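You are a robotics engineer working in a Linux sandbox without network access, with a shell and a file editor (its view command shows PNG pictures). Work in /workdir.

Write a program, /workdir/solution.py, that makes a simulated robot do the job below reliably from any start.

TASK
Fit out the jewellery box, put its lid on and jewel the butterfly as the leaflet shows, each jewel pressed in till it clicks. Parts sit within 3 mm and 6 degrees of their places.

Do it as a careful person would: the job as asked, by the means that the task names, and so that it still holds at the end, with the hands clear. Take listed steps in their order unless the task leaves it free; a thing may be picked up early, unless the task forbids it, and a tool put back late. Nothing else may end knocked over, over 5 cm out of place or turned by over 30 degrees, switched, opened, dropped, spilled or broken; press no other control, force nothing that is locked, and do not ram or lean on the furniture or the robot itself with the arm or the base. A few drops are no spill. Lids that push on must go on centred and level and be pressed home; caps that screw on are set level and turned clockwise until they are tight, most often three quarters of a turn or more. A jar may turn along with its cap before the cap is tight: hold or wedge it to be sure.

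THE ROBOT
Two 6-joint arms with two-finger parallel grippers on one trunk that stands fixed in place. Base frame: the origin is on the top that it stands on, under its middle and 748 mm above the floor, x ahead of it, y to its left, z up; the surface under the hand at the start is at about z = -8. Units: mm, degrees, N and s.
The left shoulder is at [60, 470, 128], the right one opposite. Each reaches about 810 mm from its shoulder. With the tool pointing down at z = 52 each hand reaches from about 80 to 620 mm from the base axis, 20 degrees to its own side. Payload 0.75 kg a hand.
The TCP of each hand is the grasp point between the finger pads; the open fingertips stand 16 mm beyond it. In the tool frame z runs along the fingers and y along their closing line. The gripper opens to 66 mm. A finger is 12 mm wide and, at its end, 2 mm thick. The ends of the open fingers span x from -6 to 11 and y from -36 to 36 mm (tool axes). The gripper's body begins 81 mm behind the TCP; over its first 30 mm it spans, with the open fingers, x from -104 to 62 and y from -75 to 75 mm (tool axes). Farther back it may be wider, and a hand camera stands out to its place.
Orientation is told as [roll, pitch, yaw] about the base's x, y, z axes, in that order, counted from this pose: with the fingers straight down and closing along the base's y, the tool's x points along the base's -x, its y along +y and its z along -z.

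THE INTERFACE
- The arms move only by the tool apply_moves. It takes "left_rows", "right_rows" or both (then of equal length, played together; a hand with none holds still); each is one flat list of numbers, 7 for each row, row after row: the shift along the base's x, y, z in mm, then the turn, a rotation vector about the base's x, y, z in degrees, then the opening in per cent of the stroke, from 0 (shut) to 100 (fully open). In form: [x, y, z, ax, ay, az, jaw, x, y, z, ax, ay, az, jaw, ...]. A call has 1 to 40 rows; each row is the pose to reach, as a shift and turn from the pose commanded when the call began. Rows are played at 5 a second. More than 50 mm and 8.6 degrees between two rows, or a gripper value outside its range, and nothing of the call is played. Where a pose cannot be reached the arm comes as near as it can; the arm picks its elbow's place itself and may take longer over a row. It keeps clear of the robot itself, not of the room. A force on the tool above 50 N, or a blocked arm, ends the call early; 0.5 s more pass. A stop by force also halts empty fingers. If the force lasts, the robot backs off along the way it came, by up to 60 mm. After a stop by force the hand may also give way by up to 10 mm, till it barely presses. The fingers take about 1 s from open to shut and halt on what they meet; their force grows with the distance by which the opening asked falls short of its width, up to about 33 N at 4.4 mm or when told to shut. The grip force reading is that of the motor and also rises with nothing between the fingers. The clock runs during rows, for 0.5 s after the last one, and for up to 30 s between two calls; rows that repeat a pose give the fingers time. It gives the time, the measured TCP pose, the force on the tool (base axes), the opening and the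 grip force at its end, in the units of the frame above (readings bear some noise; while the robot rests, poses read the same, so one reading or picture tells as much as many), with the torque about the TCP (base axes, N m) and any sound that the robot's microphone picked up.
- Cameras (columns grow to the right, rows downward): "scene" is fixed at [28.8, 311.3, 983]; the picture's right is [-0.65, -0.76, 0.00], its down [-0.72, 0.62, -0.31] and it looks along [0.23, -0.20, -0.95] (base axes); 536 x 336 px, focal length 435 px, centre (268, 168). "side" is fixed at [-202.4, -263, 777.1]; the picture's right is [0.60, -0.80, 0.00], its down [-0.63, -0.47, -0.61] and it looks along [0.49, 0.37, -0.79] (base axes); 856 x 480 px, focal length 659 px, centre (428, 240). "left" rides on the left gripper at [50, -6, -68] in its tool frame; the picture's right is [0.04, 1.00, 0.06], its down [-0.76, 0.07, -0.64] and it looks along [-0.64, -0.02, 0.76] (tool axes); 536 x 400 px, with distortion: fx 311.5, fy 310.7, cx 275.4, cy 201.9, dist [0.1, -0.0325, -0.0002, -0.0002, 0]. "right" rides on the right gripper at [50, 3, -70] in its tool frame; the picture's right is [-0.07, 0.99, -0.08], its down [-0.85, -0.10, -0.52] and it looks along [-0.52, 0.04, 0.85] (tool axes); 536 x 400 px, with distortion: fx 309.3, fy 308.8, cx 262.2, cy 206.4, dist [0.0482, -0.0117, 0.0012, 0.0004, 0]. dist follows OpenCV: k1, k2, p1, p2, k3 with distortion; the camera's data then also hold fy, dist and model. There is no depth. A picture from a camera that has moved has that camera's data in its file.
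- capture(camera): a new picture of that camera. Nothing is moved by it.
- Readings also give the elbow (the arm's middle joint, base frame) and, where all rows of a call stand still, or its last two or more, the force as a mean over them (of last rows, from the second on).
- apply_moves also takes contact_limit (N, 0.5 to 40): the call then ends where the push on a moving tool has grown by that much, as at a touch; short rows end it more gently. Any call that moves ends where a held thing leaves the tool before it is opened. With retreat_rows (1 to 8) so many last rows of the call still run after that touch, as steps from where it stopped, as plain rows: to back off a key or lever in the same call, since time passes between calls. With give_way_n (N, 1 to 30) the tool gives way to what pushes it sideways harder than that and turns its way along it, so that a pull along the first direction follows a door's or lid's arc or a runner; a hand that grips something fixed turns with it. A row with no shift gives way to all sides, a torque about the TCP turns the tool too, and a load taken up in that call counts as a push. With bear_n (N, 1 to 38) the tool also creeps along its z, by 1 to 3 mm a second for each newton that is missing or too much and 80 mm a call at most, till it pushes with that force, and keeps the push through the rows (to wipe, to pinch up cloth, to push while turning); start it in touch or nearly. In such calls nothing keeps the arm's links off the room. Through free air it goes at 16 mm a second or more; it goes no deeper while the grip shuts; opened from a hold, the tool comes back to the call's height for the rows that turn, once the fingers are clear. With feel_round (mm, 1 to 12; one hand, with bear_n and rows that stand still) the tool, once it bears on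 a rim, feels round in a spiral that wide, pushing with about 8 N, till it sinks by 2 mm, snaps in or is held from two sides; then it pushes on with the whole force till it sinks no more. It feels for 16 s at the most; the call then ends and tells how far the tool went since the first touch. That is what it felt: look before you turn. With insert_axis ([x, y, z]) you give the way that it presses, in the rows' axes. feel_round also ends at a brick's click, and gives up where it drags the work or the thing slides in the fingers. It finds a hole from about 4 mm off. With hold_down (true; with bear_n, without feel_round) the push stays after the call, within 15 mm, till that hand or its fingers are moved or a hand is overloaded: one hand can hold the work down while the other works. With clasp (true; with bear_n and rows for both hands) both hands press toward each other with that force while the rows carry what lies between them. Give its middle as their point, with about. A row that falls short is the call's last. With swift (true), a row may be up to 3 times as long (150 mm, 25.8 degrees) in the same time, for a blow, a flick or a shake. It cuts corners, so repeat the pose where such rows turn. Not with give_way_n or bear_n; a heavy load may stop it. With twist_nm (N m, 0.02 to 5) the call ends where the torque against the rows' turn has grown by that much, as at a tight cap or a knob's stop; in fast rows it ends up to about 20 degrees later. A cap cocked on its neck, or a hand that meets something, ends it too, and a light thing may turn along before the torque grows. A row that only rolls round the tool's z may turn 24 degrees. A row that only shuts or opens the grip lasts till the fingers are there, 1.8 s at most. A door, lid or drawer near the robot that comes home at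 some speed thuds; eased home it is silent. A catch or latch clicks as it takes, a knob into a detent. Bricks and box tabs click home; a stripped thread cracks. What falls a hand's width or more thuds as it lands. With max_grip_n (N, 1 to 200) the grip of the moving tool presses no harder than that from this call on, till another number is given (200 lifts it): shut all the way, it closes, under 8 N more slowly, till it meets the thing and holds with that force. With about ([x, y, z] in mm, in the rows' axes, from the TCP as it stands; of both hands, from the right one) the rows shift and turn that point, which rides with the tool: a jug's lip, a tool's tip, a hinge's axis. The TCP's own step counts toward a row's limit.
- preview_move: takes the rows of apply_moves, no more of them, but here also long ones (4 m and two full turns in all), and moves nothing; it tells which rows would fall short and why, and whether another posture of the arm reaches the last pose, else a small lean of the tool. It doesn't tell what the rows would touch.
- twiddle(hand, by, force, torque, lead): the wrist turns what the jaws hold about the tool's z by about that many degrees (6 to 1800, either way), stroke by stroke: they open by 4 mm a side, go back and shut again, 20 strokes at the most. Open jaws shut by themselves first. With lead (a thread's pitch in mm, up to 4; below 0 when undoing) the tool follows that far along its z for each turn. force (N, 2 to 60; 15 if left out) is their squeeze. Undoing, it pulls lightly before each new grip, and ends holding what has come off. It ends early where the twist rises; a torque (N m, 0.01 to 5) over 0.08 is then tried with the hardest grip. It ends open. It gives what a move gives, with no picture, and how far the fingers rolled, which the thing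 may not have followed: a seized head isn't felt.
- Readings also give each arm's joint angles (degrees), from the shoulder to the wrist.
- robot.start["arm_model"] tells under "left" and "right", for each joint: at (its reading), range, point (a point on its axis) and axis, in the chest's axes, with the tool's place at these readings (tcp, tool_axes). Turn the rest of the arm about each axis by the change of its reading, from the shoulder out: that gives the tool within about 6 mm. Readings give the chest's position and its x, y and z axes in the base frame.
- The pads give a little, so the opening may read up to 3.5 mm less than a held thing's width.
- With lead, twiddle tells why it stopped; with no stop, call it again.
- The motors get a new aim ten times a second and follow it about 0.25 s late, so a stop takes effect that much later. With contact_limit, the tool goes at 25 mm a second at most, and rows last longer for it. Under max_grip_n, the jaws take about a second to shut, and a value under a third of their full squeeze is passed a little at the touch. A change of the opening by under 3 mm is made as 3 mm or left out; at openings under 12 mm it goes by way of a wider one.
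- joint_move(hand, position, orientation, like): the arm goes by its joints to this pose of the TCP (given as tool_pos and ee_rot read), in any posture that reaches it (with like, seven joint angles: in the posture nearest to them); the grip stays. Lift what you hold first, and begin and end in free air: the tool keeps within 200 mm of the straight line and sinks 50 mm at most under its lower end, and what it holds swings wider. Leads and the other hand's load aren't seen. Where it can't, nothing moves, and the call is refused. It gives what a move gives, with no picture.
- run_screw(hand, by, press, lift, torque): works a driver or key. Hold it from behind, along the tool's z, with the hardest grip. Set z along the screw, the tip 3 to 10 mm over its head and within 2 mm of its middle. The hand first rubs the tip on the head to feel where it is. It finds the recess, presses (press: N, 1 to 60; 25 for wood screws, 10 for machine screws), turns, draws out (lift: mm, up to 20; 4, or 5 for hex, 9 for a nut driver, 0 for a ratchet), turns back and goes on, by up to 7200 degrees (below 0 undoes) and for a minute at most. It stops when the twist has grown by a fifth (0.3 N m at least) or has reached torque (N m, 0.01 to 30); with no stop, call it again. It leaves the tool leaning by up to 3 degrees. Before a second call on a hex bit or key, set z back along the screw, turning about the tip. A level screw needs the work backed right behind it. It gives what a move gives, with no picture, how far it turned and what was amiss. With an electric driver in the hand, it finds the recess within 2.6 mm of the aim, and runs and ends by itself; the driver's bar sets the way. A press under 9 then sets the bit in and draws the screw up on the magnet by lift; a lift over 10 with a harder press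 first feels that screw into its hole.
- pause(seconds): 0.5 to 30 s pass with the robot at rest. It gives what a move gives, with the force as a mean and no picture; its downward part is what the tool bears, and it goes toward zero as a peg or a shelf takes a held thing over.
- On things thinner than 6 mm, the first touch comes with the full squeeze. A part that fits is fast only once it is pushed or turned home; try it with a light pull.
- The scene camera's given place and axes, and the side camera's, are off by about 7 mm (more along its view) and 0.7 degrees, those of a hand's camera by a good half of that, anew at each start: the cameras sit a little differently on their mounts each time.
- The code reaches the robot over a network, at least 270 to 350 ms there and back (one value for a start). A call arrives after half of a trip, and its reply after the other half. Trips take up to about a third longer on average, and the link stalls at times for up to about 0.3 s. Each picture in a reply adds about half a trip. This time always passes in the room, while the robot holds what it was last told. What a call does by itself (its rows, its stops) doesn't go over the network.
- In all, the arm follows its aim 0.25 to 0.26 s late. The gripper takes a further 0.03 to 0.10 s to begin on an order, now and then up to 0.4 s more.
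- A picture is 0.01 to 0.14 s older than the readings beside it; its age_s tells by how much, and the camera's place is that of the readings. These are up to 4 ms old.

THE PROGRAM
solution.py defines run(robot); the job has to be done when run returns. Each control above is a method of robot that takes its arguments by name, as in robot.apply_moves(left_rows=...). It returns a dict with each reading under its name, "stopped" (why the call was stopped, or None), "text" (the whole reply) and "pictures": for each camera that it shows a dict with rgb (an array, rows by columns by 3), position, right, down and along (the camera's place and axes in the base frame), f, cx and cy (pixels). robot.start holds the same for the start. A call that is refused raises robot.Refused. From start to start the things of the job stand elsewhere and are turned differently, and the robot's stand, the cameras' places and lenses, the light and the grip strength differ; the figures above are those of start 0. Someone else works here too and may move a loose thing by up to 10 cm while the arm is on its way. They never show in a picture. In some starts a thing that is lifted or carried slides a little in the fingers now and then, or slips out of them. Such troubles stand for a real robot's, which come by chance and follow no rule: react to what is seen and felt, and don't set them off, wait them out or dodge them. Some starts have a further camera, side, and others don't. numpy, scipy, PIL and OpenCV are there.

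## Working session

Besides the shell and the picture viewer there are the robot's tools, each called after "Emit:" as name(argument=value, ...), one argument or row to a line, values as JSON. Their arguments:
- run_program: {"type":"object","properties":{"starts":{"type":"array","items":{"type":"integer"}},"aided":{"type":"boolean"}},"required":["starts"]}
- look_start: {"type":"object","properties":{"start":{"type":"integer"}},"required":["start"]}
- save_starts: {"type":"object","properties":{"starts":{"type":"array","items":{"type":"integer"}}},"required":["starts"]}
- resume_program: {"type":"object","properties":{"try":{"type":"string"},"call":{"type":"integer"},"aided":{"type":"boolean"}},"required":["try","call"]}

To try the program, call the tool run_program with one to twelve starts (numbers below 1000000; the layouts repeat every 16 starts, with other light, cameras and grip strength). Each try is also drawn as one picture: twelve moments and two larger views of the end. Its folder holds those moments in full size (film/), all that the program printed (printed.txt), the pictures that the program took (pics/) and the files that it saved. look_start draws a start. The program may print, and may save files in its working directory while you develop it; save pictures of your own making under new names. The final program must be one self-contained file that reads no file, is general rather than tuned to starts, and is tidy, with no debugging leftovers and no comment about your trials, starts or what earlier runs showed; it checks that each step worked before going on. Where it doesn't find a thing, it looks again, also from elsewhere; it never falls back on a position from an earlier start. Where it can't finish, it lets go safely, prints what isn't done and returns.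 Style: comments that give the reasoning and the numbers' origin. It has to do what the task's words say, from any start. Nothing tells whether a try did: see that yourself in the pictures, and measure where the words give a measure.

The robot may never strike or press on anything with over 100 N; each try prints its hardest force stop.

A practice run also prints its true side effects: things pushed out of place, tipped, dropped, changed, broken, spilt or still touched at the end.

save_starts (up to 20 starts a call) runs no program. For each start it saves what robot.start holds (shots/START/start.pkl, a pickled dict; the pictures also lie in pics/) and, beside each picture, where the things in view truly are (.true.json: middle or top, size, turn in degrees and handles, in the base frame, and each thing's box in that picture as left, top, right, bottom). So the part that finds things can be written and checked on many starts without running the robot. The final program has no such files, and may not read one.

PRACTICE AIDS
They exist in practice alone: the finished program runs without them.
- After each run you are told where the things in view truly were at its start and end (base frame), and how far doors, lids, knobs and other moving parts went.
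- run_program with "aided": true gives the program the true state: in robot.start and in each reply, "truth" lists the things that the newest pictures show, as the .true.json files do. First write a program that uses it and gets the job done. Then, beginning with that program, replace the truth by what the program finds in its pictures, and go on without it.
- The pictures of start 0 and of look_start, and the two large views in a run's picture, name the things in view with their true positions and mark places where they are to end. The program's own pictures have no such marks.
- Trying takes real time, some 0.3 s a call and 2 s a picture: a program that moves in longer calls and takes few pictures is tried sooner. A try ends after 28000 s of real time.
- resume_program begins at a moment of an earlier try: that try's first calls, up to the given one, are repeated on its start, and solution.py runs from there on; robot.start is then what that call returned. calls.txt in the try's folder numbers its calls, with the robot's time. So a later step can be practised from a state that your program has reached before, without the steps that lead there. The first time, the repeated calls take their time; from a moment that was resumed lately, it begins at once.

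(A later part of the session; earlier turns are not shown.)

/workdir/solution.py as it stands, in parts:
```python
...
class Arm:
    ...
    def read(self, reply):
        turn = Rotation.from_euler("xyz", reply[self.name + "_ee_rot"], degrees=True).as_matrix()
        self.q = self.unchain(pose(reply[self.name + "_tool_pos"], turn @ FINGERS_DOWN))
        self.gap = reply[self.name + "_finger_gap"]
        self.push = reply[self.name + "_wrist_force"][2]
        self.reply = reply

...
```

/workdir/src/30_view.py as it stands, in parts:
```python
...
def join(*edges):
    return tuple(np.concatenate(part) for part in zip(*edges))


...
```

```bash
cd /workdir && cat > judge.py <<'E'
import sys, numpy as np
# per line: start | box x y z yaw | lid | long | short | short | pad | 10 jewels x y z (LT LT P P B B LP LP ST ST)
H=[(62,38),(30,20),(58,10),(50,-34),(26,-16)]
def loc(p,f):
    a=np.radians(f[3]); d=np.array(p[:3],float)-f[:3]; return np.array([d[0]*np.cos(a)+d[1]*np.sin(a),-d[0]*np.sin(a)+d[1]*np.cos(a),d[2]])
w=lambda a,m:(a+m/2)%m-m/2
for l in open(sys.argv[1]):
    v=np.array(l.split(),float); s=int(v[0]); box,lid,lo,s1,s2,pad=v[1:25].reshape(6,4); J=v[25:].reshape(10,3)
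    o=[]
    for n,p,t,yaw,m in (('lid',lid,(0,0,37.5),0,360),('long',lo,(0,0,-1),0,180),('s',s1,(28.7,0,-1),90,180),('s',s2,(28.7,0,-1),90,180),('pad',pad,(0,-29,.5),0,180)):
        q=loc(p,box)
        if n=='s': q[0]=abs(q[0])
        o.append('%s %.1f/%+.1f/%d'%(n,np.hypot(*(q-t)[:2]),(q-t)[2],abs(w(p[3]-box[3]-yaw,m))))
    q=np.array([loc(j,lid) for j in J]); sides=(q[::2,0]*q[1::2,0]<0).all(); q[:,0]=abs(q[:,0])
    print(s,' '.join(o),'jewels max %.1f z %s'%(np.hypot(*(q[:,:2]-np.repeat(H,2,0)).T).max(),''.join('%d'%z for z in q[:,2])),sides)
E
cat > end039.txt <<'E'
256 338 183 17 -143 339 182 54 -143 338 183 16 -143 315 165 16 127 362 200 16 128 321 206 17 -144 313 115 56 411 190 56 375 185 56 327 148 56 299 139 56 391 210 56 278 179 56 358 240 56 350 211 56 308 179 56
257 312 173 23 176 313 173 60 176 312 173 22 176 283 175 22 -94 341 171 22 -94 313 202 23 1 372 130 62 248 139 62 341 150 62 281 155 62 370 159 62 254 167 62 365 203 62 265 210 62 288 191 62 340 187 62
258 284 237 23 -175 284 238 61 -175 284 237 22 -175 313 239 22 95 256 234 22 95 283 264 24 5 349 206 63 226 194 63 316 221 62 256 215 62 227 222 62 343 233 62 331 276 63 231 267 63 309 256 62 257 251 62
259 291 23 19 -154 291 23 56 -154 291 23 18 -154 265 10 18 -64 317 36 18 116 278 47 19 26 252 -39 58 364 16 58 327 18 58 273 -8 58 244 -12 58 348 40 58 321 76 58 231 31 58 261 26 58 307 49 58
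260 267 320 18 178 266 320 56 179 267 320 17 -2 238 320 17 88 296 319 17 88 268 348 19 -1 203 283 58 327 281 58 236 301 57 296 299 57 208 311 57 324 309 57 317 353 58 217 355 58 241 337 57 293 335 57
261 286 -30 16 93 286 -29 54 93 285 -30 15 -87 284 -1 15 3 287 -59 15 3 313 -29 17 -87 251 -93 56 245 31 56 268 -60 55 265 0 55 273 28 55 279 -88 55 323 -78 56 318 22 56 301 -3 55 303 -55 55
262 366 184 20 146 366 183 57 146 366 184 19 -34 390 168 19 56 342 200 19 56 382 209 20 -34 293 187 59 396 116 59 379 149 59 330 183 59 312 207 59 408 142 59 426 183 59 344 239 59 396 181 59 353 211 59
263 299 223 20 91 300 222 57 91 299 223 19 -89 299 194 19 1 298 252 19 1 329 224 20 -89 263 160 59 261 284 59 279 252 59 280 192 59 289 280 59 291 164 59 334 173 59 333 273 59 316 196 59 315 248 59
264 293 135 16 95 293 135 54 95 293 135 15 95 291 163 15 5 295 105 15 -175 321 136 17 -84 251 193 56 261 70 56 271 163 55 276 103 55 279 192 55 288 76 55 331 87 56 323 187 56 312 110 55 307 162 55
265 346 144 18 -178 347 143 55 -178 346 144 17 -178 317 143 17 92 375 144 17 92 347 173 18 4 286 103 58 410 107 58 377 124 57 317 122 57 405 135 57 289 131 57 396 179 58 296 175 58 320 158 57 372 160 57
266 212 185 24 -85 212 184 62 -85 212 185 23 -85 210 214 23 5 215 155 23 -175 183 181 25 -86 244 249 64 255 125 64 229 215 63 234 156 63 217 243 63 227 127 63 174 231 64 182 131 64 198 157 63 194 208 63
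267 350 193 23 -16 351 193 61 -16 351 193 22 -16 379 185 22 -106 323 201 22 -106 344 165 24 -19 421 213 63 302 247 63 328 221 62 385 204 62 410 187 62 298 219 62 294 174 63 390 147 63 322 185 62 372 171 62
E
python3 judge.py end039.txt
```

```text
256 lid 1.4/-0.5/0 long 0.0/+0.0/0 s 0.7/+0.0/0 s 1.1/+0.0/1 pad 0.5/-0.5/1 jewels max 1.1 z 2222222222 True
257 lid 1.0/-0.5/0 long 0.0/+0.0/0 s 0.4/+0.0/0 s 0.4/+0.0/0 pad 1.0/-0.5/5 jewels max 1.1 z 2222222222 True
258 lid 1.0/+0.5/0 long 0.0/+0.0/0 s 0.6/+0.0/0 s 0.8/+0.0/0 pad 2.4/+0.5/0 jewels max 1.0 z 2211112211 True
259 lid 0.0/-0.5/0 long 0.0/+0.0/0 s 0.5/+0.0/0 s 0.5/+0.0/0 pad 2.1/-0.5/0 jewels max 0.9 z 2222222222 True
260 lid 1.0/+0.5/1 long 0.0/+0.0/0 s 1.1/+0.0/0 s 0.3/+0.0/0 pad 1.0/+0.5/1 jewels max 0.9 z 2211112211 True
261 lid 1.0/+0.5/0 long 1.0/+0.0/0 s 0.6/+0.0/0 s 0.6/+0.0/0 pad 2.0/+0.5/0 jewels max 1.0 z 2211112211 True
262 lid 1.0/-0.5/0 long 0.0/+0.0/0 s 0.2/+0.0/0 s 0.2/+0.0/0 pad 1.0/-0.5/0 jewels max 0.9 z 2222222222 True
263 lid 1.4/-0.5/0 long 0.0/+0.0/0 s 0.6/+0.0/0 s 0.6/+0.0/0 pad 1.1/-0.5/0 jewels max 1.0 z 2222222222 True
264 lid 0.0/+0.5/0 long 0.0/+0.0/0 s 0.8/+0.0/0 s 1.5/+0.0/0 pad 1.8/+0.5/1 jewels max 1.3 z 2211112211 True
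265 lid 1.4/-0.5/0 long 0.0/+0.0/0 s 0.3/+0.0/0 s 1.1/+0.0/0 pad 2.0/-0.5/2 jewels max 0.7 z 3322223322 True
266 lid 1.0/+0.5/0 long 0.0/+0.0/0 s 0.6/+0.0/0 s 1.5/+0.0/0 pad 1.5/+0.5/1 jewels max 0.7 z 2211112211 True
267 lid 1.0/+0.5/0 long 1.0/+0.0/0 s 1.4/+0.0/0 s 0.6/+0.0/0 pad 2.0/+0.5/3 jewels max 0.7 z 2211112211 True
```

View /workdir/runs/039_start263/film.png

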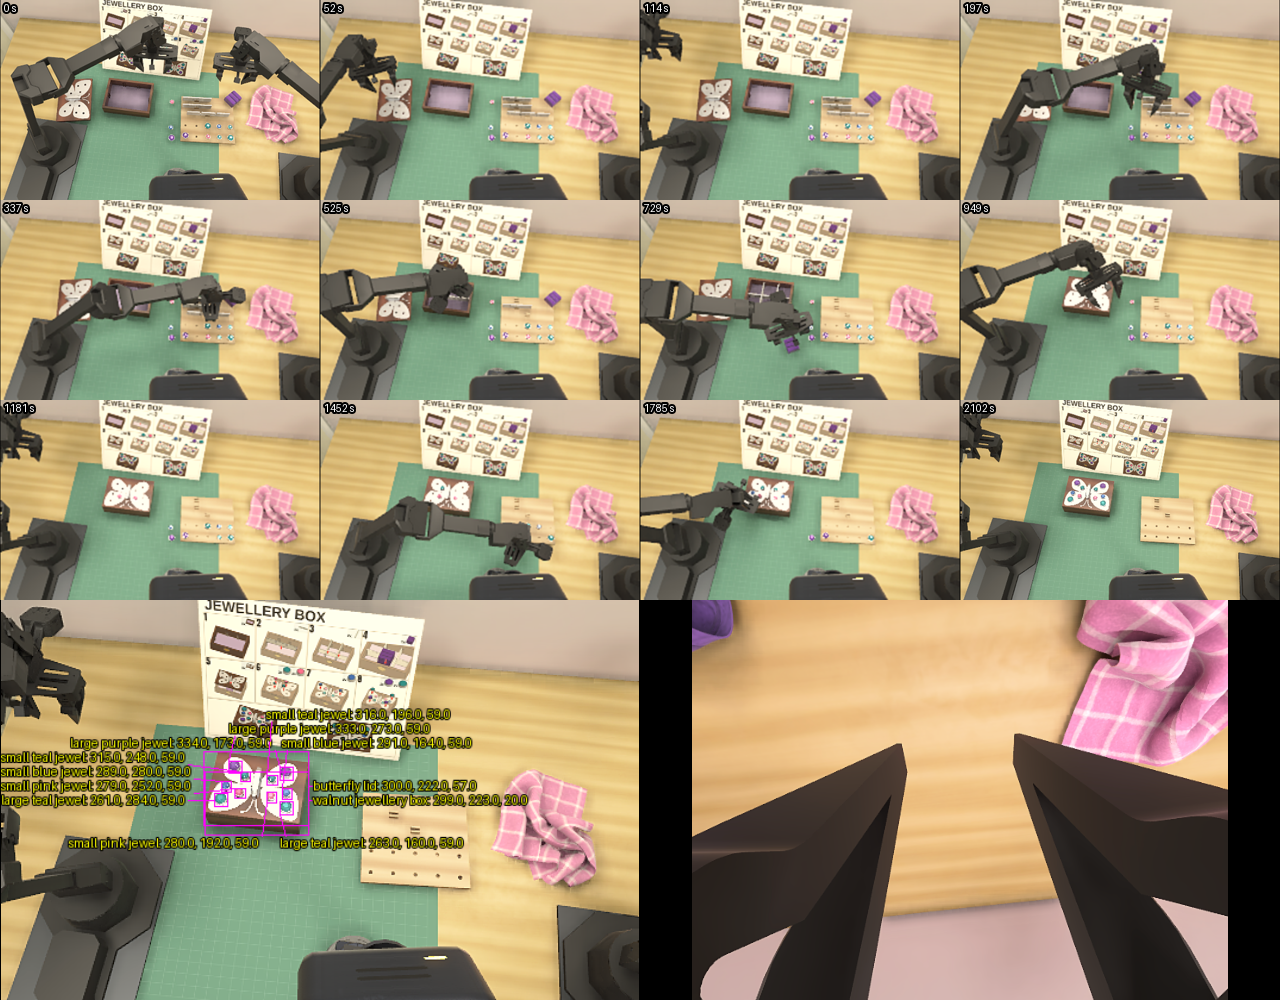

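```bash
cd /workdir && cat src/10_geometry.py src/40_shapes.py
```

```text
"""Fit out the jewellery box, put its lid on and jewel the butterfly.

The arms' readings are off by millimetres and degrees, and the parts have about a millimetre of play. So the program
first calibrates the hand cameras on the fingers, and the arms on pictures of box and lid from all round. Things are
found by fitting the edges of their known shapes to the pictures.

It then goes through the leaflet's steps. In each round it looks at the part that is due and does what that needs
next: turn it upright or hand it over by way of the table, seat it, or push it home. A step is done once its part is
seen in its seat, and a jewel has also clicked. After a mishap it empties the hand and looks again.
"""

import copy
import itertools
import re
from collections import Counter, namedtuple
from functools import partial

import cv2
import numpy as np
from scipy.interpolate import CubicSpline
from scipy.linalg import block_diag
from scipy.optimize import least_squares
from scipy.spatial.transform import Rotation

# ---------------------------------------------------------------------------------------------
# Geometry. Lengths are in mm and angles in degrees; a pose is a 4 x 4 matrix.
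# ---------------------------------------------------------------------------------------------

X, Y, Z = np.eye(3)


def unit(v):
    v = np.asarray(v, float)
    return v / np.maximum(np.linalg.norm(v, axis=-1, keepdims=True), 1e-9)


def norm(v):
    return np.linalg.norm(v, axis=-1)


def blend(a, b, share):
    return a + (b - a) * share


def wrap(angle, period=360.0):
    return (angle + period / 2) % period - period / 2


def rot_y(angle):
    c, s = np.cos(np.radians(angle)), np.sin(np.radians(angle))
    return np.array([[c, 0, s], [0, 1, 0], [-s, 0, c]])


def rot_z(angle):
    c, s = np.cos(np.radians(angle)), np.sin(np.radians(angle))
    return np.array([[c, -s, 0], [s, c, 0], [0, 0, 1]])


def rot(vector):
    return cv2.Rodrigues(np.radians(np.asarray(vector, float)))[0]


def rot_vector(R):
    return Rotation.from_matrix(R).as_rotvec(degrees=True)


def pose(position=(0, 0, 0), R=np.eye(3)):
    T = np.eye(4)
    T[:3, :3], T[:3, 3] = R, position
    return T


def inverse(T):
    return pose(-T[:3, :3].T @ T[:3, 3], T[:3, :3].T)


def apply(T, points):
    return np.asarray(points, float) @ T[:3, :3].T + T[:3, 3]


def shifted(T, shift):
    return pose(T[:3, 3] + shift, T[:3, :3])


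def twist_pose(twist):
    """The pose for a shift and a rotation vector, six numbers."""
    return pose(twist[:3], rot(twist[3:]))


def pose_twist(T):
    return np.r_[T[:3, 3], rot_vector(T[:3, :3])]


def heading(vector):
    return np.degrees(np.arctan2(vector[1], vector[0]))


def angle_between(a, b):
    return np.degrees(np.arccos(np.clip(unit(a) @ unit(b), -1, 1)))


def grid(xs, ys, zs=(0,)):
    return np.array(list(itertools.product(xs, ys, zs)), float)


def bounds(points, margin=0.0):
    return np.array([points.min(0) - margin, points.max(0) + margin])


def ring(radius, count, z=0.0):
    a = np.arange(count) * 2 * np.pi / count
    return np.c_[radius * np.cos(a), radius * np.sin(a), np.full(count, z)]


def helix(top, bottom, radius, pitch):
    """Points that circle on their way down, eight to a turn."""
    heights = np.arange(top, bottom, -pitch / 8)
    return np.resize(ring(radius, 8), (len(heights), 3)) + np.outer(heights, Z)


def tilt(T):
    return angle_between(T[:3, 2], Z)


def level(T):
    """The pose, set upright by the shortest turn."""
    return pose(T[:3, 3], rot(unit(np.cross(T[:3, 2] + 1e-6 * X, Z)) * tilt(T)) @ T[:3, :3])

# ---------------------------------------------------------------------------------------------
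# The kit. Its sizes are measured from rectified hand-camera pictures of the parts.
# ---------------------------------------------------------------------------------------------

# Box: origin under its middle, x along it, the clasp toward -y. Pairs of ribs form 5 mm slots.
BOX_X, BOX_Y, BOX_TOP, WALL, FLOOR, SLOT_X = 90.0, 65.0, 50.0, 9.0, 10.0, 28.7
INNER_X, INNER_Y = BOX_X - WALL, BOX_Y - WALL
BOX_BLOCKS = [((-BOX_X, -BOX_Y, 0), (BOX_X, -INNER_Y, BOX_TOP)), ((-BOX_X, INNER_Y, 0), (BOX_X, BOX_Y, BOX_TOP)),
              ((-BOX_X, -BOX_Y, 0), (-INNER_X, BOX_Y, BOX_TOP)), ((INNER_X, -BOX_Y, 0), (BOX_X, BOX_Y, BOX_TOP)),
              ((-BOX_X, -BOX_Y, 0), (BOX_X, BOX_Y, FLOOR))]

# Lid: origin in the middle of the wings' face, the head toward +y. The body is its handle.
LID_HOLES = np.array([(side * x, y, 0) for x, y in ((30, 20), (26, -16), (58, 10), (62, 38), (50, -34))
                      for side in (1, -1)], float)
HOLE_RADIUS = 3.55
LID_FACE, LID_ON_BOX = 16.5, 60.5        # the face's height when the lid lies on the table, and on the box
HANDLE_BLOCK = ((-9, -36, 0), (9, 30, 23))
# A right wing: a point inside it, and the outline's distance from there at every 10 degrees.
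WINGS = [((46, 26), [36.7, 38.3, 40.7, 44.0, 47.2, 45.6, 40.0, 35.3, 31.9, 29.5, 27.7, 26.5,
                     25.8, 25.5, 25.9, 26.9, 28.4, 30.4, 33.0, 36.0, 38.2, 41.5, 40.6, 35.8,
                     31.2, 28.9, 27.8, 27.6, 28.4, 30.1, 32.8, 35.0, 36.0, 35.7, 35.5, 35.9]),
         ((39, -27), [31.9, 30.7, 29.7, 28.1, 26.5, 24.8, 23.6, 23.1, 23.1, 23.7, 25.0, 27.2,
                      31.7, 36.1, 37.7, 33.4, 30.8, 29.4, 26.7, 24.5, 22.7, 21.7, 21.1, 21.2,
                      21.7, 22.9, 24.5, 26.5, 29.0, 31.6, 34.6, 36.4, 36.4, 35.9, 35.1, 33.6])]

# Board on which the parts come: origin under its middle; it has loose holes for the jewels' pegs.
BOARD_X, BOARD_Y, BOARD_TOP = 102.0, 92.0, 11.0
BOARD_HOLES = grid((-84, -42, 0, 42, 84), (-72, -30), (BOARD_TOP,))

# Outline of the +y finger as its camera sees it (tool frame, jaws shut): back, tip, inner edge.
FINGER = np.array([(17.8, 25.5, -37.8), (7.0, 1.5, 16.1), (6.9, 0.1, 16.1), (-2.9, 0, 15.85), (-24.7, 6.1, -44.1)])
FINGER_COLOUR = np.array([1.04, 1.0, 0.91])      # red, green and blue, as an average camera sees it
MIRROR_X, MIRROR_Y = np.array([-1, 1, 1]), np.array([1, -1, 1])


def with_mirror_image(edges, mirror):
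    return join(edges, (edges[0] * mirror, -edges[1] * mirror, edges[2]))


def finger_edges(gap):
    return with_mirror_image(line_edges(FINGER + Y * gap / 2, -BRIGHTER, 1.5), MIRROR_Y)


def box_edges(eye):
    # The box's edges are rounded off, so they show a little inside its true size. The rim is seen against the
    # box's own darker side where that shows, else against the mat.
    points, directions, _ = rectangle_edges(BOX_X - 0.15, BOX_Y - 0.15, BOX_TOP)
    outward = np.cross(directions, Z)
    side_shows = ((eye - points) * outward).sum(1) > 0
    edges = [(points - 0.4 * outward * side_shows[:, None], directions, np.where(side_shows, BRIGHTER, REDDER)),
             rectangle_edges(INNER_X + 0.2, INNER_Y + 0.2, BOX_TOP),
             rectangle_edges(INNER_X + 0.2, INNER_Y + 0.2, FLOOR + 0.3, BRIGHTER),
             rectangle_edges(BOX_X - 0.4, BOX_Y - 0.4, 1.8, REDDER, 8)]
    edges += [line_edges([corner, corner + Z * BOX_TOP])
              for corner in grid((-1, 1), (-1, 1)) * (BOX_X - 0.4, BOX_Y - 0.4, 0)]
    return unhidden(join(*edges), eye, [(np.add(low, 0.6), np.add(high, -0.6)) for low, high in BOX_BLOCKS])


def wing_edges():
    edges = []
    for middle, radii in WINGS:
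        outline = CubicSpline(np.arange(37) * 10, radii + radii[:1], bc_type="periodic")
        points = ring(1, 72) * outline(np.arange(72) * 5)[:, None] + (*middle, 0)
        directions = unit(np.roll(points, -1, 0) - np.roll(points, 1, 0))
        # Close to the body the wings run into each other and have no outline.
        keep = (points[:, 0] > 13) & ((np.abs(points[:, 1]) > 5) | (points[:, 0] > 44))
        edges.append(select((points, directions, np.full(72, BRIGHTER)), keep))
    return with_mirror_image(join(*edges), MIRROR_X)


BUTTERFLY = join(wing_edges(), *[circle_edges(hole, HOLE_RADIUS, 12, -BRIGHTER) for hole in LID_HOLES])


def lid_edges(eye):
    return unhidden(BUTTERFLY, eye, [HANDLE_BLOCK])


def board_edges(eye):
    return join(rectangle_edges(BOARD_X, BOARD_Y, BOARD_TOP),
                *[circle_edges(hole, HOLE_RADIUS, 12, -BRIGHTER) for hole in BOARD_HOLES])


# The loose parts have their origins in their middles.
DIVIDER_HALF, DIVIDER_TOP = 2.0, 14.0
PAD_HALVES = np.array([22.5, 25.0, 15.5])
PAD_BLOCK = grid((-22.5, 22.5), (-24.5, 24.5), (-15.5, 4.5))
BALL = np.vstack([ring(np.cos(a), 16, np.sin(a)) for a in np.radians([0, 22, 45, 68, 90])])
PAD_ROLLS = [np.vstack([BALL * 5.8 + corner for corner in grid((-16.5, 16.5), (y - 2.6, y + 2.6), (8.5,))])
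             for y in (-16.7, 0, 16.7)]
# A jewel's origin is in the middle of its metal bezel; the peg is under that and the coloured crown on top.
BEZEL, PEG_RADIUS, PEG_END = 4.5, 3.0, 10.5
SMALL, LARGE = 9.0, 12.0


def divider_edges(half, eye, sign=BRIGHTER):
    """The light top face of a divider; that of the long one is parted by its notches."""
    notches = np.add.outer((-SLOT_X, SLOT_X), (-3.8, 3.8)).ravel() if half > 70 else []
    scale = (1, DIVIDER_HALF + norm(eye) / 800, DIVIDER_TOP)         # its glare spills over by about 0.4 pixels
    edges = []
    for a, b in np.reshape([-half, *notches, half], (-1, 2)):
        corners = np.array([(a, -1, 1), (b, -1, 1), (b, 1, 1), (a, 1, 1), (a, -1, 1)]) * scale
        # Only the short ends tell where it is along its length, so their points lie closer.
        edges += [line_edges(corners[k:k + 2], sign, 0.7 if k % 2 else 4) for k in range(4)]
    return join(*edges)


def held_divider_edges(half, eye):
    """In the hand's shadow it may be no lighter than what is behind it. The face of an end shows how it is turned."""
    outline = np.array([(1, -1, 1), (1, -1, -1), (1, 1, -1), (1, 1, 1)])
    corners = outline * (half * np.sign(eye[0]), DIVIDER_HALF + 0.1, DIVIDER_TOP)
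    end = [line_edges(corners[k:k + 2], ANY, 0.7 if k % 2 else 7) for k in range(3) if abs(eye[0]) > half + 5]
    return join(divider_edges(half, eye, ANY), *end)


def pad_edges(eye, in_cell=False):
    """The pad's purple outline, and its rolls, which are lighter than their grooves and than the gaps in its cell."""
    block = Outline(PAD_BLOCK, eye)
    rolls = [Outline(points, eye) for points in sorted(PAD_ROLLS, key=lambda points: norm(points.mean(0) - eye))]
    rim = block.edges(PURPLE, 2.5)
    edges = [] if in_cell else [select(rim, ~np.any([roll.covers(rim) for roll in rolls], 0))]
    for k, roll in enumerate(rolls):
        rim = roll.edges(PURPLE, 2.5)
        inner = np.any([other.covers(rim) for other in [block] + rolls[k + 1:]], 0) | in_cell
        rim[2][inner] = BRIGHTER
        hidden = [nearer.covers(rim) for nearer in rolls[:k]] + [inner & (eye[2] < 0.3 * norm(eye))]
        edges.append(select(rim, ~np.any(hidden, 0)))
    return join(*edges)


def jewel_edges(radius, colour, eye):
    stone, foot = radius - 1.1, 0.96 * radius
    crown = Outline(np.vstack([ring(stone, 32, BEZEL), ring(0.8 * stone, 16, BEZEL + 0.32 * radius),
                               ring(0.42 * stone, 8, BEZEL + 0.44 * radius)]), eye)
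    bezel = Outline(np.vstack([ring(radius, 32, BEZEL), ring(foot, 32, -BEZEL)]), eye)
    peg = Outline(np.vstack([ring(PEG_RADIUS, 16, -BEZEL), ring(PEG_RADIUS, 16, 1.4 - PEG_END),
                             ring(PEG_RADIUS - 1, 8, 0.4 - PEG_END)]), eye)
    top, middle, bottom = crown.edges(colour, 1.2), bezel.edges(ANY, 2.2), peg.edges(ANY, 1.8)
    if eye[2] > BEZEL:
        # Close to the bright rim, the bezel's own faint outline would be taken for it.
        by_rim = Outline(ring(radius + 1.5, 16, BEZEL), eye).covers(middle)
        return join(top, select(middle, ~by_rim), select(bottom, ~bezel.covers(bottom)))
    girdle = circle_edges(Z * BEZEL, radius, 48, colour)
    back = line_edges(ring(foot, 32, -BEZEL)[::-1], ANY, 1.4, closed=True)
    near = girdle[0][:, :2] @ eye[:2] > 0
    return join(select(top, ~bezel.covers(top)), select(girdle, crown.covers(girdle) & near),
                select(middle, np.abs(middle[0][:, 2]) < BEZEL - 0.1), select(back, ~peg.covers(back)), bottom)
```

```bash
cd /workdir && cat src/30_view.py; python3 - <<'E'
import ast,re,collections
s=open('/workdir/solution.py').read(); t=ast.parse(s)
names=set()
for n in ast.walk(t):
    if isinstance(n,(ast.FunctionDef,ast.ClassDef)): names.add(n.name)
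    elif isinstance(n,ast.Name) and isinstance(n.ctx,ast.Store): names.add(n.id)
    elif isinstance(n,ast.Attribute) and isinstance(n.ctx,ast.Store): names.add(n.attr)
    elif isinstance(n,ast.alias): names.add(n.asname or n.name)
used={n.id for n in ast.walk(t) if isinstance(n,ast.Name) and isinstance(n.ctx,ast.Load)}|{n.attr for n in ast.walk(t) if isinstance(n,ast.Attribute) and isinstance(n.ctx,ast.Load)}
print('UNUSED',names-used)
print([l for l in s.split('\n') if re.search(r'truth|open\(|pickle|np\.load|imread|imwrite|trial|start \d|earlier run',l)])
E
```

```text
# ---------------------------------------------------------------------------------------------
# Pictures, and fitting the edges of a known shape to them.
# ---------------------------------------------------------------------------------------------

# Kinds of edge, and the mix of red, green and blue that shows each.
ANY, BRIGHTER, REDDER, PINK, PURPLE, BLUE, TEAL = range(7)
CONTRASTS = np.array([[0, 0, 0], [0.33, 0.33, 0.33], [0.9, -0.7, 0],
                      [0.89, -1.34, 0.45], [0.5, -1.37, 0.87], [-0.64, -0.13, 0.77], [-1, 1, 0]], np.float32)
# The stones' hues as the cameras see them: log(red / green) + i log(blue / green).
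HUES = {PINK: 0.54 + 0.24j, PURPLE: 0.35 + 0.55j, BLUE: -0.27 + 0.34j, TEAL: -0.68 + 0j}
GREY, DARK = "grey", "dark"


class View:
    """A picture with its lens, and the best guess of where the camera was."""

    def __init__(self, picture):
        self.rgb = np.asarray(picture["rgb"], np.float32)
        self.focal = np.array([picture["f"], picture.get("fy", picture["f"])])
        # The given centre counts from the picture's corner, OpenCV from the first pixel's middle.
        self.centre = np.array([picture["cx"], picture["cy"]]) - 0.5
        self.dist = np.array(picture.get("dist", np.zeros(5)), float)
        axes = np.array([picture["right"], picture["down"], picture["along"]]).T
        self.pose = pose(picture["position"], Rotation.from_matrix(axes).as_matrix())
        self.free = np.ones(self.rgb.shape[:2], np.uint8)      # 0 where the hand hides the room

    def pixels(self, points):
        """Where points of the camera's frame appear; those far out of sight land off the picture."""
        depth = np.maximum(points[..., 2], 1.0)
        x, y = points[..., 0] / depth, points[..., 1] / depth
        k1, k2, p1, p2 = self.dist[:4]
        r2 = np.minimum(x * x + y * y, 2.0)
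        bend = 1 + k1 * r2 + k2 * r2 * r2 + 2 * np.clip(p1 * y + p2 * x, -0.05, 0.05)
        return np.stack([x * bend + p2 * r2, y * bend + p1 * r2], -1) * self.focal + self.centre

    def trace(self, T, points, directions):
        """The pixels of edge points of a shape at this pose in the camera's frame, and the normals to their left."""
        pixels = self.pixels(apply(T, points))
        return pixels, unit(self.pixels(apply(T, points + 0.1 * directions)) - pixels)[:, ::-1] * [1, -1]

    def project(self, points):
        return self.pixels(apply(inverse(self.pose), points))

    def shows(self, pixels):
        return sample(self.free, pixels, cv2.INTER_NEAREST) > 0

    def without(self, things):
        """The same view with these things blanked out."""
        view = copy.copy(self)
        view.free = self.free.copy()
        for thing in things:
            outline = cv2.convexHull(self.project(apply(thing.pose, thing.hull)).clip(-9999, 9999).astype(np.int32))
            cv2.fillConvexPoly(view.free, outline, 0)
            cv2.polylines(view.free, [outline], True, 0, 3)
        return view


def sample(image, pixels, how=cv2.INTER_LINEAR):
    """The image's values at an array of pixel positions; 0 outside it."""
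    where = np.asarray(pixels, np.float32)
    shape = where.shape[:-1] + image.shape[2:]
    if where.size == 0:
        return np.zeros(shape, image.dtype)
    where = np.clip(where, -99, 9999).reshape(len(where) if where.ndim > 2 else 1, -1, 2)
    return cv2.remap(image, where, None, how).reshape(shape)


def tint(rgb, colour):
    """From 0 to 1, how well pixels have a stone's colour, or are GREY or DARK like a jewel's metal back."""
    light = np.log(rgb + 20)
    hue = light[..., 0] - light[..., 1] + 1j * (light[..., 2] - light[..., 1])
    if colour == DARK:
        return np.clip(0.7 * (np.log(275) - light[..., 1]), 0, 1)
    if colour == GREY:
        return np.clip(1.2 - np.abs(hue - 0.02 - 0.05j) / 0.22, 0, 1)
    return np.clip((hue / HUES[colour]).real - 1.3 * np.abs((hue / HUES[colour]).imag), 0, 1)


def clear_step(rgb, kind):
    """How large a step has to be to count as clear: dark wood shows only faint ones, and hues go by ratios."""
    return np.where(kind >= PINK, (rgb + 20) / 8, np.sqrt(rgb.mean(-1, keepdims=True) + 20))


def slopes(rgb, seen, kind, blur):
    """A map of the steps: vectors of a length up to 1, across each. Where it may go either way, angles count twice."""
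    rgb = cv2.GaussianBlur(rgb, (0, 0), 0.8)
    slope = cv2.Sobel(rgb, -1, 1, 0, scale=0.25) + 1j * cv2.Sobel(rgb, -1, 0, 1, scale=0.25)
    slope /= clear_step(rgb, kind)
    slope = (slope ** 2).mean(2) if kind == ANY else slope @ CONTRASTS[kind]
    slope *= cv2.erode(seen.astype(np.uint8), np.ones((7, 7))) / (np.abs(slope) + 0.7)
    return cv2.GaussianBlur(np.dstack([slope.real, slope.imag]).astype(np.float32), (0, 0), blur)


def wanted_slopes(normals, signs):
    """What that map has to show at edges with these normals."""
    way = normals @ [1, 1j]
    way = np.where(signs == ANY, way ** 2, way * np.sign(signs))
    return np.c_[way.real, way.imag].astype(np.float32)


def edge_candidates(view, pixels, normals, signs, reach):
    """The steps in colour along each normal: (offsets in pixels, strengths from 0 to 1).

    A sign tells what has to rise along the normal (or, with a minus, to fall).
    """
    offsets = np.arange(-reach - 1.5, reach + 1.6, 0.5)
    line = pixels[:, None] + offsets[:, None] * normals[:, None]
    beside = normals[:, None, ::-1] * [1, -1]
    profile = sum(sample(view.rgb, line + k * beside, cv2.INTER_CUBIC) for k in (-1, 0, 1)) / 3
    step = profile[:, 3:] - profile[:, :-3]
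    step /= clear_step(cv2.blur(profile, (15, 1))[:, 1:-2].clip(0), np.abs(signs)[:, None, None])
    size = np.einsum("nkc,nc->nk", step, CONTRASTS[np.abs(signs)] * np.sign(signs)[:, None])
    size = np.where(signs[:, None] == ANY, norm(step) / np.sqrt(3), size)
    seen = view.shows(line)
    before, here, after = size[:, :-2], size[:, 1:-1], size[:, 2:]
    peak = (here > before) & (here >= after) & (here > 0.25) & seen[:, :-5] & seen[:, 5:]
    fine = 0.25 * (before - after) / np.minimum(before - 2 * here + after, -1e-6)
    strength = np.where(peak, here ** 2 / (here ** 2 + 1.0), 0)
    best = np.argsort(-strength, axis=1)[:, :5]
    return (np.take_along_axis(offsets[2:-3] + 0.25 + fine * peak, best, 1),
            np.take_along_axis(strength, best, 1))


class Fit:
    """What fit_edges found: the values, the number and the share of edges seen, and a score.

    The score fines unlikely values, so that a fit which jumps to a neighbouring edge has to explain clearly more.
    """

    def __init__(self, values, prior, found=0, sought=1):
        self.values, self.found, self.sought, self.share = values, found, sought, found / sought
        self.score = found - values @ prior @ values


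def fit_edges(targets, covariance, reaches, start=None):
    """Adjust some values till the edges of shapes fall on steps in the pictures.

    A target is (view, edges, place): place(values) is the shape's pose in the camera's frame, and
    edges(eye) gives the points, directions and signs of the edges that an eye at that point of the
    shape's frame sees. The values are expected near zero, with that covariance. Every point is drawn
    to all steps near it, softly; the reach (pixels) and the softness shrink from round to round.
    """
    prior = np.linalg.inv(covariance)
    count = len(prior)
    values = np.zeros(count) if start is None else np.array(start, float)
    for reach in reaches:
        rows, offsets, strengths = [], [], []
        for view, edges, place in targets:
            T = place(values)
            points, directions, signs = edges(inverse(T)[:3, 3])
            pixels, normals = view.trace(T, points, directions)
            keep = view.shows(pixels - 2 * normals) & view.shows(pixels + 2 * normals)
            if keep.sum() < 3:
                continue
            points, pixels, normals = points[keep], pixels[keep], normals[keep]
            moves = [view.pixels(apply(place(values + 0.01 * e), points)) - pixels for e in np.eye(count)]
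            rows.append(np.einsum("kni,ni->nk", np.array(moves), normals) / 0.01)
            offset, strength = edge_candidates(view, pixels, normals, signs[keep], reach)
            offsets.append(offset)
            strengths.append(strength)
        if not rows:
            return Fit(values, prior)
        rows, offsets, strengths = np.vstack(rows), np.vstack(offsets), np.vstack(strengths)
        change = np.zeros(count)
        for softness in np.geomspace(reach / 2, reach / 4, 8):
            miss = offsets - (rows @ change)[:, None]
            pull = strengths * np.exp(-0.5 * (miss / softness) ** 2)
            pull /= pull.sum(1, keepdims=True) + 0.3
            # Neighbouring points err together, so each counts as if it were a pixel or more off.
            pull /= max(softness, 1.0) ** 2
            information = rows.T @ (rows * pull.sum(1, keepdims=True))
            change = np.linalg.solve(information + prior, rows.T @ (pull * offsets).sum(1) - prior @ values)
        values = values + change
    hits = (np.abs(offsets - (rows @ change)[:, None]) < 1.0) & (strengths > 0.1)
    return Fit(values, prior, hits.any(1).sum(), len(rows))


def line_edges(corners, sign=ANY, spacing=4.0, closed=False):
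    """Edge points along a chain of corners. The sign tells what is more on the left of the way, as it is seen."""
    corners = np.array(corners, float)
    sides = np.diff(np.vstack([corners, corners[:closed]]), axis=0)
    ends = np.round(np.cumsum(norm(sides)) / spacing).astype(int)
    counts = np.diff(ends, prepend=0)
    side = np.repeat(np.arange(len(sides)), counts)
    shares = 1 - (ends[side] - np.arange(len(side)) - 0.5) / counts[side]
    return corners[side] + sides[side] * shares[:, None], unit(sides)[side], np.full(len(side), sign)


def rectangle_edges(half_x, half_y, z, sign=ANY, spacing=4.0):
    corners = [(half_x, half_y, z), (-half_x, half_y, z), (-half_x, -half_y, z), (half_x, -half_y, z)]
    return line_edges(corners, sign, spacing, closed=True)


def circle_edges(centre, radius, count, sign=ANY):
    spokes = ring(1, count)
    return np.asarray(centre) + radius * spokes, np.cross(Z, spokes), np.full(count, sign)


def join(*edges):
    return tuple(np.concatenate(part) for part in zip(*edges))


def select(edges, keep):
    return tuple(part[keep] for part in edges)


def unhidden(edges, eye, blocks):
    """Those edge points that no block (lowest corner, highest corner) hides from the eye."""
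    points = edges[0]
    ray = eye - points + 1e-9
    keep = np.ones(len(points), bool)
    for low, high in blocks:
        a, b = (np.add(low, 0.1) - points) / ray, (np.add(high, -0.1) - points) / ray
        keep &= np.minimum(a, b).max(1).clip(0) > np.maximum(a, b).min(1)
    return select(edges, keep)


class Outline:
    """The outline of a convex body, given by points on it, as an eye sees it."""

    def __init__(self, points, eye):
        right = unit(np.cross(Z + 1e-4 * X, eye))
        self.eye, self.axes = eye, np.c_[right, np.cross(unit(eye), right), -unit(eye)]
        self.corners = points[cv2.convexHull(self.flat(points).astype(np.float32), returnPoints=False)[:, 0]]

    def flat(self, points):
        seen = (points - self.eye) @ self.axes
        return seen[:, :2] / seen[:, 2:] * norm(self.eye)

    def edges(self, sign, spacing):
        return line_edges(self.corners, sign, spacing, closed=True)

    def covers(self, edges):
        corners = self.flat(self.corners)
        inward = unit(np.roll(corners, -1, 0) - corners)[:, ::-1] * [-1, 1]
        return (self.flat(edges[0]) @ inward.T - (corners * inward).sum(1) > -0.01).all(1)


def level_grid(middle, cell, count):
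    steps = (np.arange(count) - (count - 1) / 2) * cell
    return np.stack(np.broadcast_arrays(steps[:, None], steps, 0), -1) + middle


def top_down(view, places):
    """The picture as it lies on a grid of places, and which of them are seen."""
    pixels = view.project(places)
    return sample(view.rgb, pixels), view.shows(pixels)


def spots(flat, places, colour, largest):
    """(strength, place) of the lone spots of a colour, up to a width, that top-down pictures agree on."""
    def disc(width):
        return cv2.getStructuringElement(cv2.MORPH_ELLIPSE, (int(width / cell) | 1,) * 2)

    cell, total = places[1, 0, 0] - places[0, 0, 0], 0
    for rgb, seen in flat:
        # Closing fills in glints and grooves, the small opening wipes out lines, the large one is the background.
        tinted = cv2.morphologyEx(np.float32(tint(rgb, colour) * seen), cv2.MORPH_CLOSE, disc(6))
        behind = cv2.dilate(cv2.erode(np.where(seen, tinted, 1), disc(largest)) * seen, disc(largest))
        total = total + (cv2.morphologyEx(tinted, cv2.MORPH_OPEN, disc(2 if colour in HUES else 10)) - behind).clip(0)
    mean = cv2.GaussianBlur(np.float32(total / (sum(seen for _, seen in flat) + 0.5)), (0, 0), largest / 8 / cell)
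    peaks = np.argwhere((mean == cv2.dilate(mean, disc(0.8 * largest))) & (mean > 0.06))
    around = sample(mean, peaks[:, None, ::-1] + ring(0.62 * largest / cell, 24)[:, :2])
    return [(mean[i, j] - np.sort(rim)[-2], places[i, j]) for (i, j), rim in zip(peaks, around)]


def scan(views, edges, middle, radius, yaws, cell, count=3):
    """The best few level poses of a shape around a point, by how well its level edges meet steps.

    Gives (score, pose) pairs. The shape's origin stays at the point's height.
    """
    points, directions, signs = select(edges, np.abs(edges[1][:, 2]) < 0.01)
    half, rim = int(radius / cell), int(norm(points[:, :2]).max() / cell) + 2
    size, width = 2 * (half + rim) + 1, 2 * half + 1
    fields = {}
    for z, kind in set(zip(points[:, 2], np.abs(signs))):
        flat = [top_down(view, level_grid(middle + Z * z, cell / 2, 2 * size)) for view in views]
        field = sum(slopes(rgb, seen, kind, 1.2) for rgb, seen in flat) / (sum(seen for _, seen in flat) + 1)[..., None]
        fields[z, kind] = cv2.split(cv2.resize(field.astype(np.float32), (size, size), interpolation=cv2.INTER_AREA))
    scores = np.zeros((len(yaws), width, width), np.float32)
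    for score, yaw in zip(scores, yaws):
        corners = (points @ rot_z(yaw).T / cell).round().astype(int) + rim
        wanted = wanted_slopes((directions @ rot_z(yaw + 90).T)[:, [1, 0]], signs)
        for (i, j, _), z, sign, weights in zip(corners, points[:, 2], signs, wanted):
            for weight, field in zip(weights, fields[z, abs(sign)]):
                score += weight * field[i:i + width, j:j + width]
    scores /= len(points)
    found = []
    for _ in range(count):
        k, i, j = np.unravel_index(scores.argmax(), scores.shape)
        found.append((scores[k, i, j], pose(np.add(middle, ((i - half) * cell, (j - half) * cell, 0)), rot_z(yaws[k]))))
        scores[max(k - 3, 0):k + 4, max(i - 3, 0):i + 4, max(j - 3, 0):j + 4] = -1
    return found


def match(views, edges, turns, places, blur):
    """For a small shape that may lie any way up: each turn at its best place, the best first."""
    middle, scores = places.mean(0), np.zeros((len(turns), len(places)))
    for view in views:
        fields, shifts = {}, (view.project(places) - view.project(middle))[:, None]
        for score, R in zip(scores, turns):
            T = inverse(view.pose) @ pose(middle, R)
            points, directions, signs = edges(inverse(T)[:3, 3])
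            pixels, normals = view.trace(T, points, directions)
            wanted = wanted_slopes(normals, signs)
            for kind in set(np.abs(signs)):
                if kind not in fields:
                    fields[kind] = slopes(view.rgb, view.free, kind, blur * view.focal[0] / norm(T[:3, 3]))
                these = np.abs(signs) == kind
                score += np.einsum("pek,ek->p", sample(fields[kind], pixels[these] + shifts), wanted[these])
            score -= 0.1 * view.shows(pixels).sum()            # or else the turn with the most edges wins
    return [pose(places[scores[k].argmax()], turns[k]) for k in np.argsort(-scores.max(1))]


def fit_pose(views, edges, T, spread, reaches, starts=((0, 0, 0),), axes=np.eye(4)):
    """Refine a shape's pose. Spread: how far it may be off along and about these axes (a pose in its own frame).

    The arm bends a little with its posture, so the pictures before the last may each be off by a millimetre.
    """
    def place(k, values):
        slip = values[6 + 2 * k:][:2] if k < len(views) - 1 else (0, 0)
        return shifted(seen[k] @ twist_pose(values[:6]) @ back, (*slip, 0))

    seen, back = [inverse(view.pose) @ T @ axes for view in views], inverse(axes)
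    targets = [(view, edges, partial(place, k)) for k, view in enumerate(views)]
    covariance = np.diag(np.r_[spread, np.ones(2 * len(views) - 2)] ** 2)
    fit = max((fit_edges(targets, covariance, reaches, np.r_[start, np.zeros(len(covariance) - len(start))])
               for start in starts), key=lambda fit: fit.score)
    # Going by way of a twist keeps rounding errors from piling up over many fits.
    fit.pose = twist_pose(pose_twist(T @ axes @ twist_pose(fit.values[:6]) @ back))
    return fit
UNUSED {'run', '_'}
[]
```

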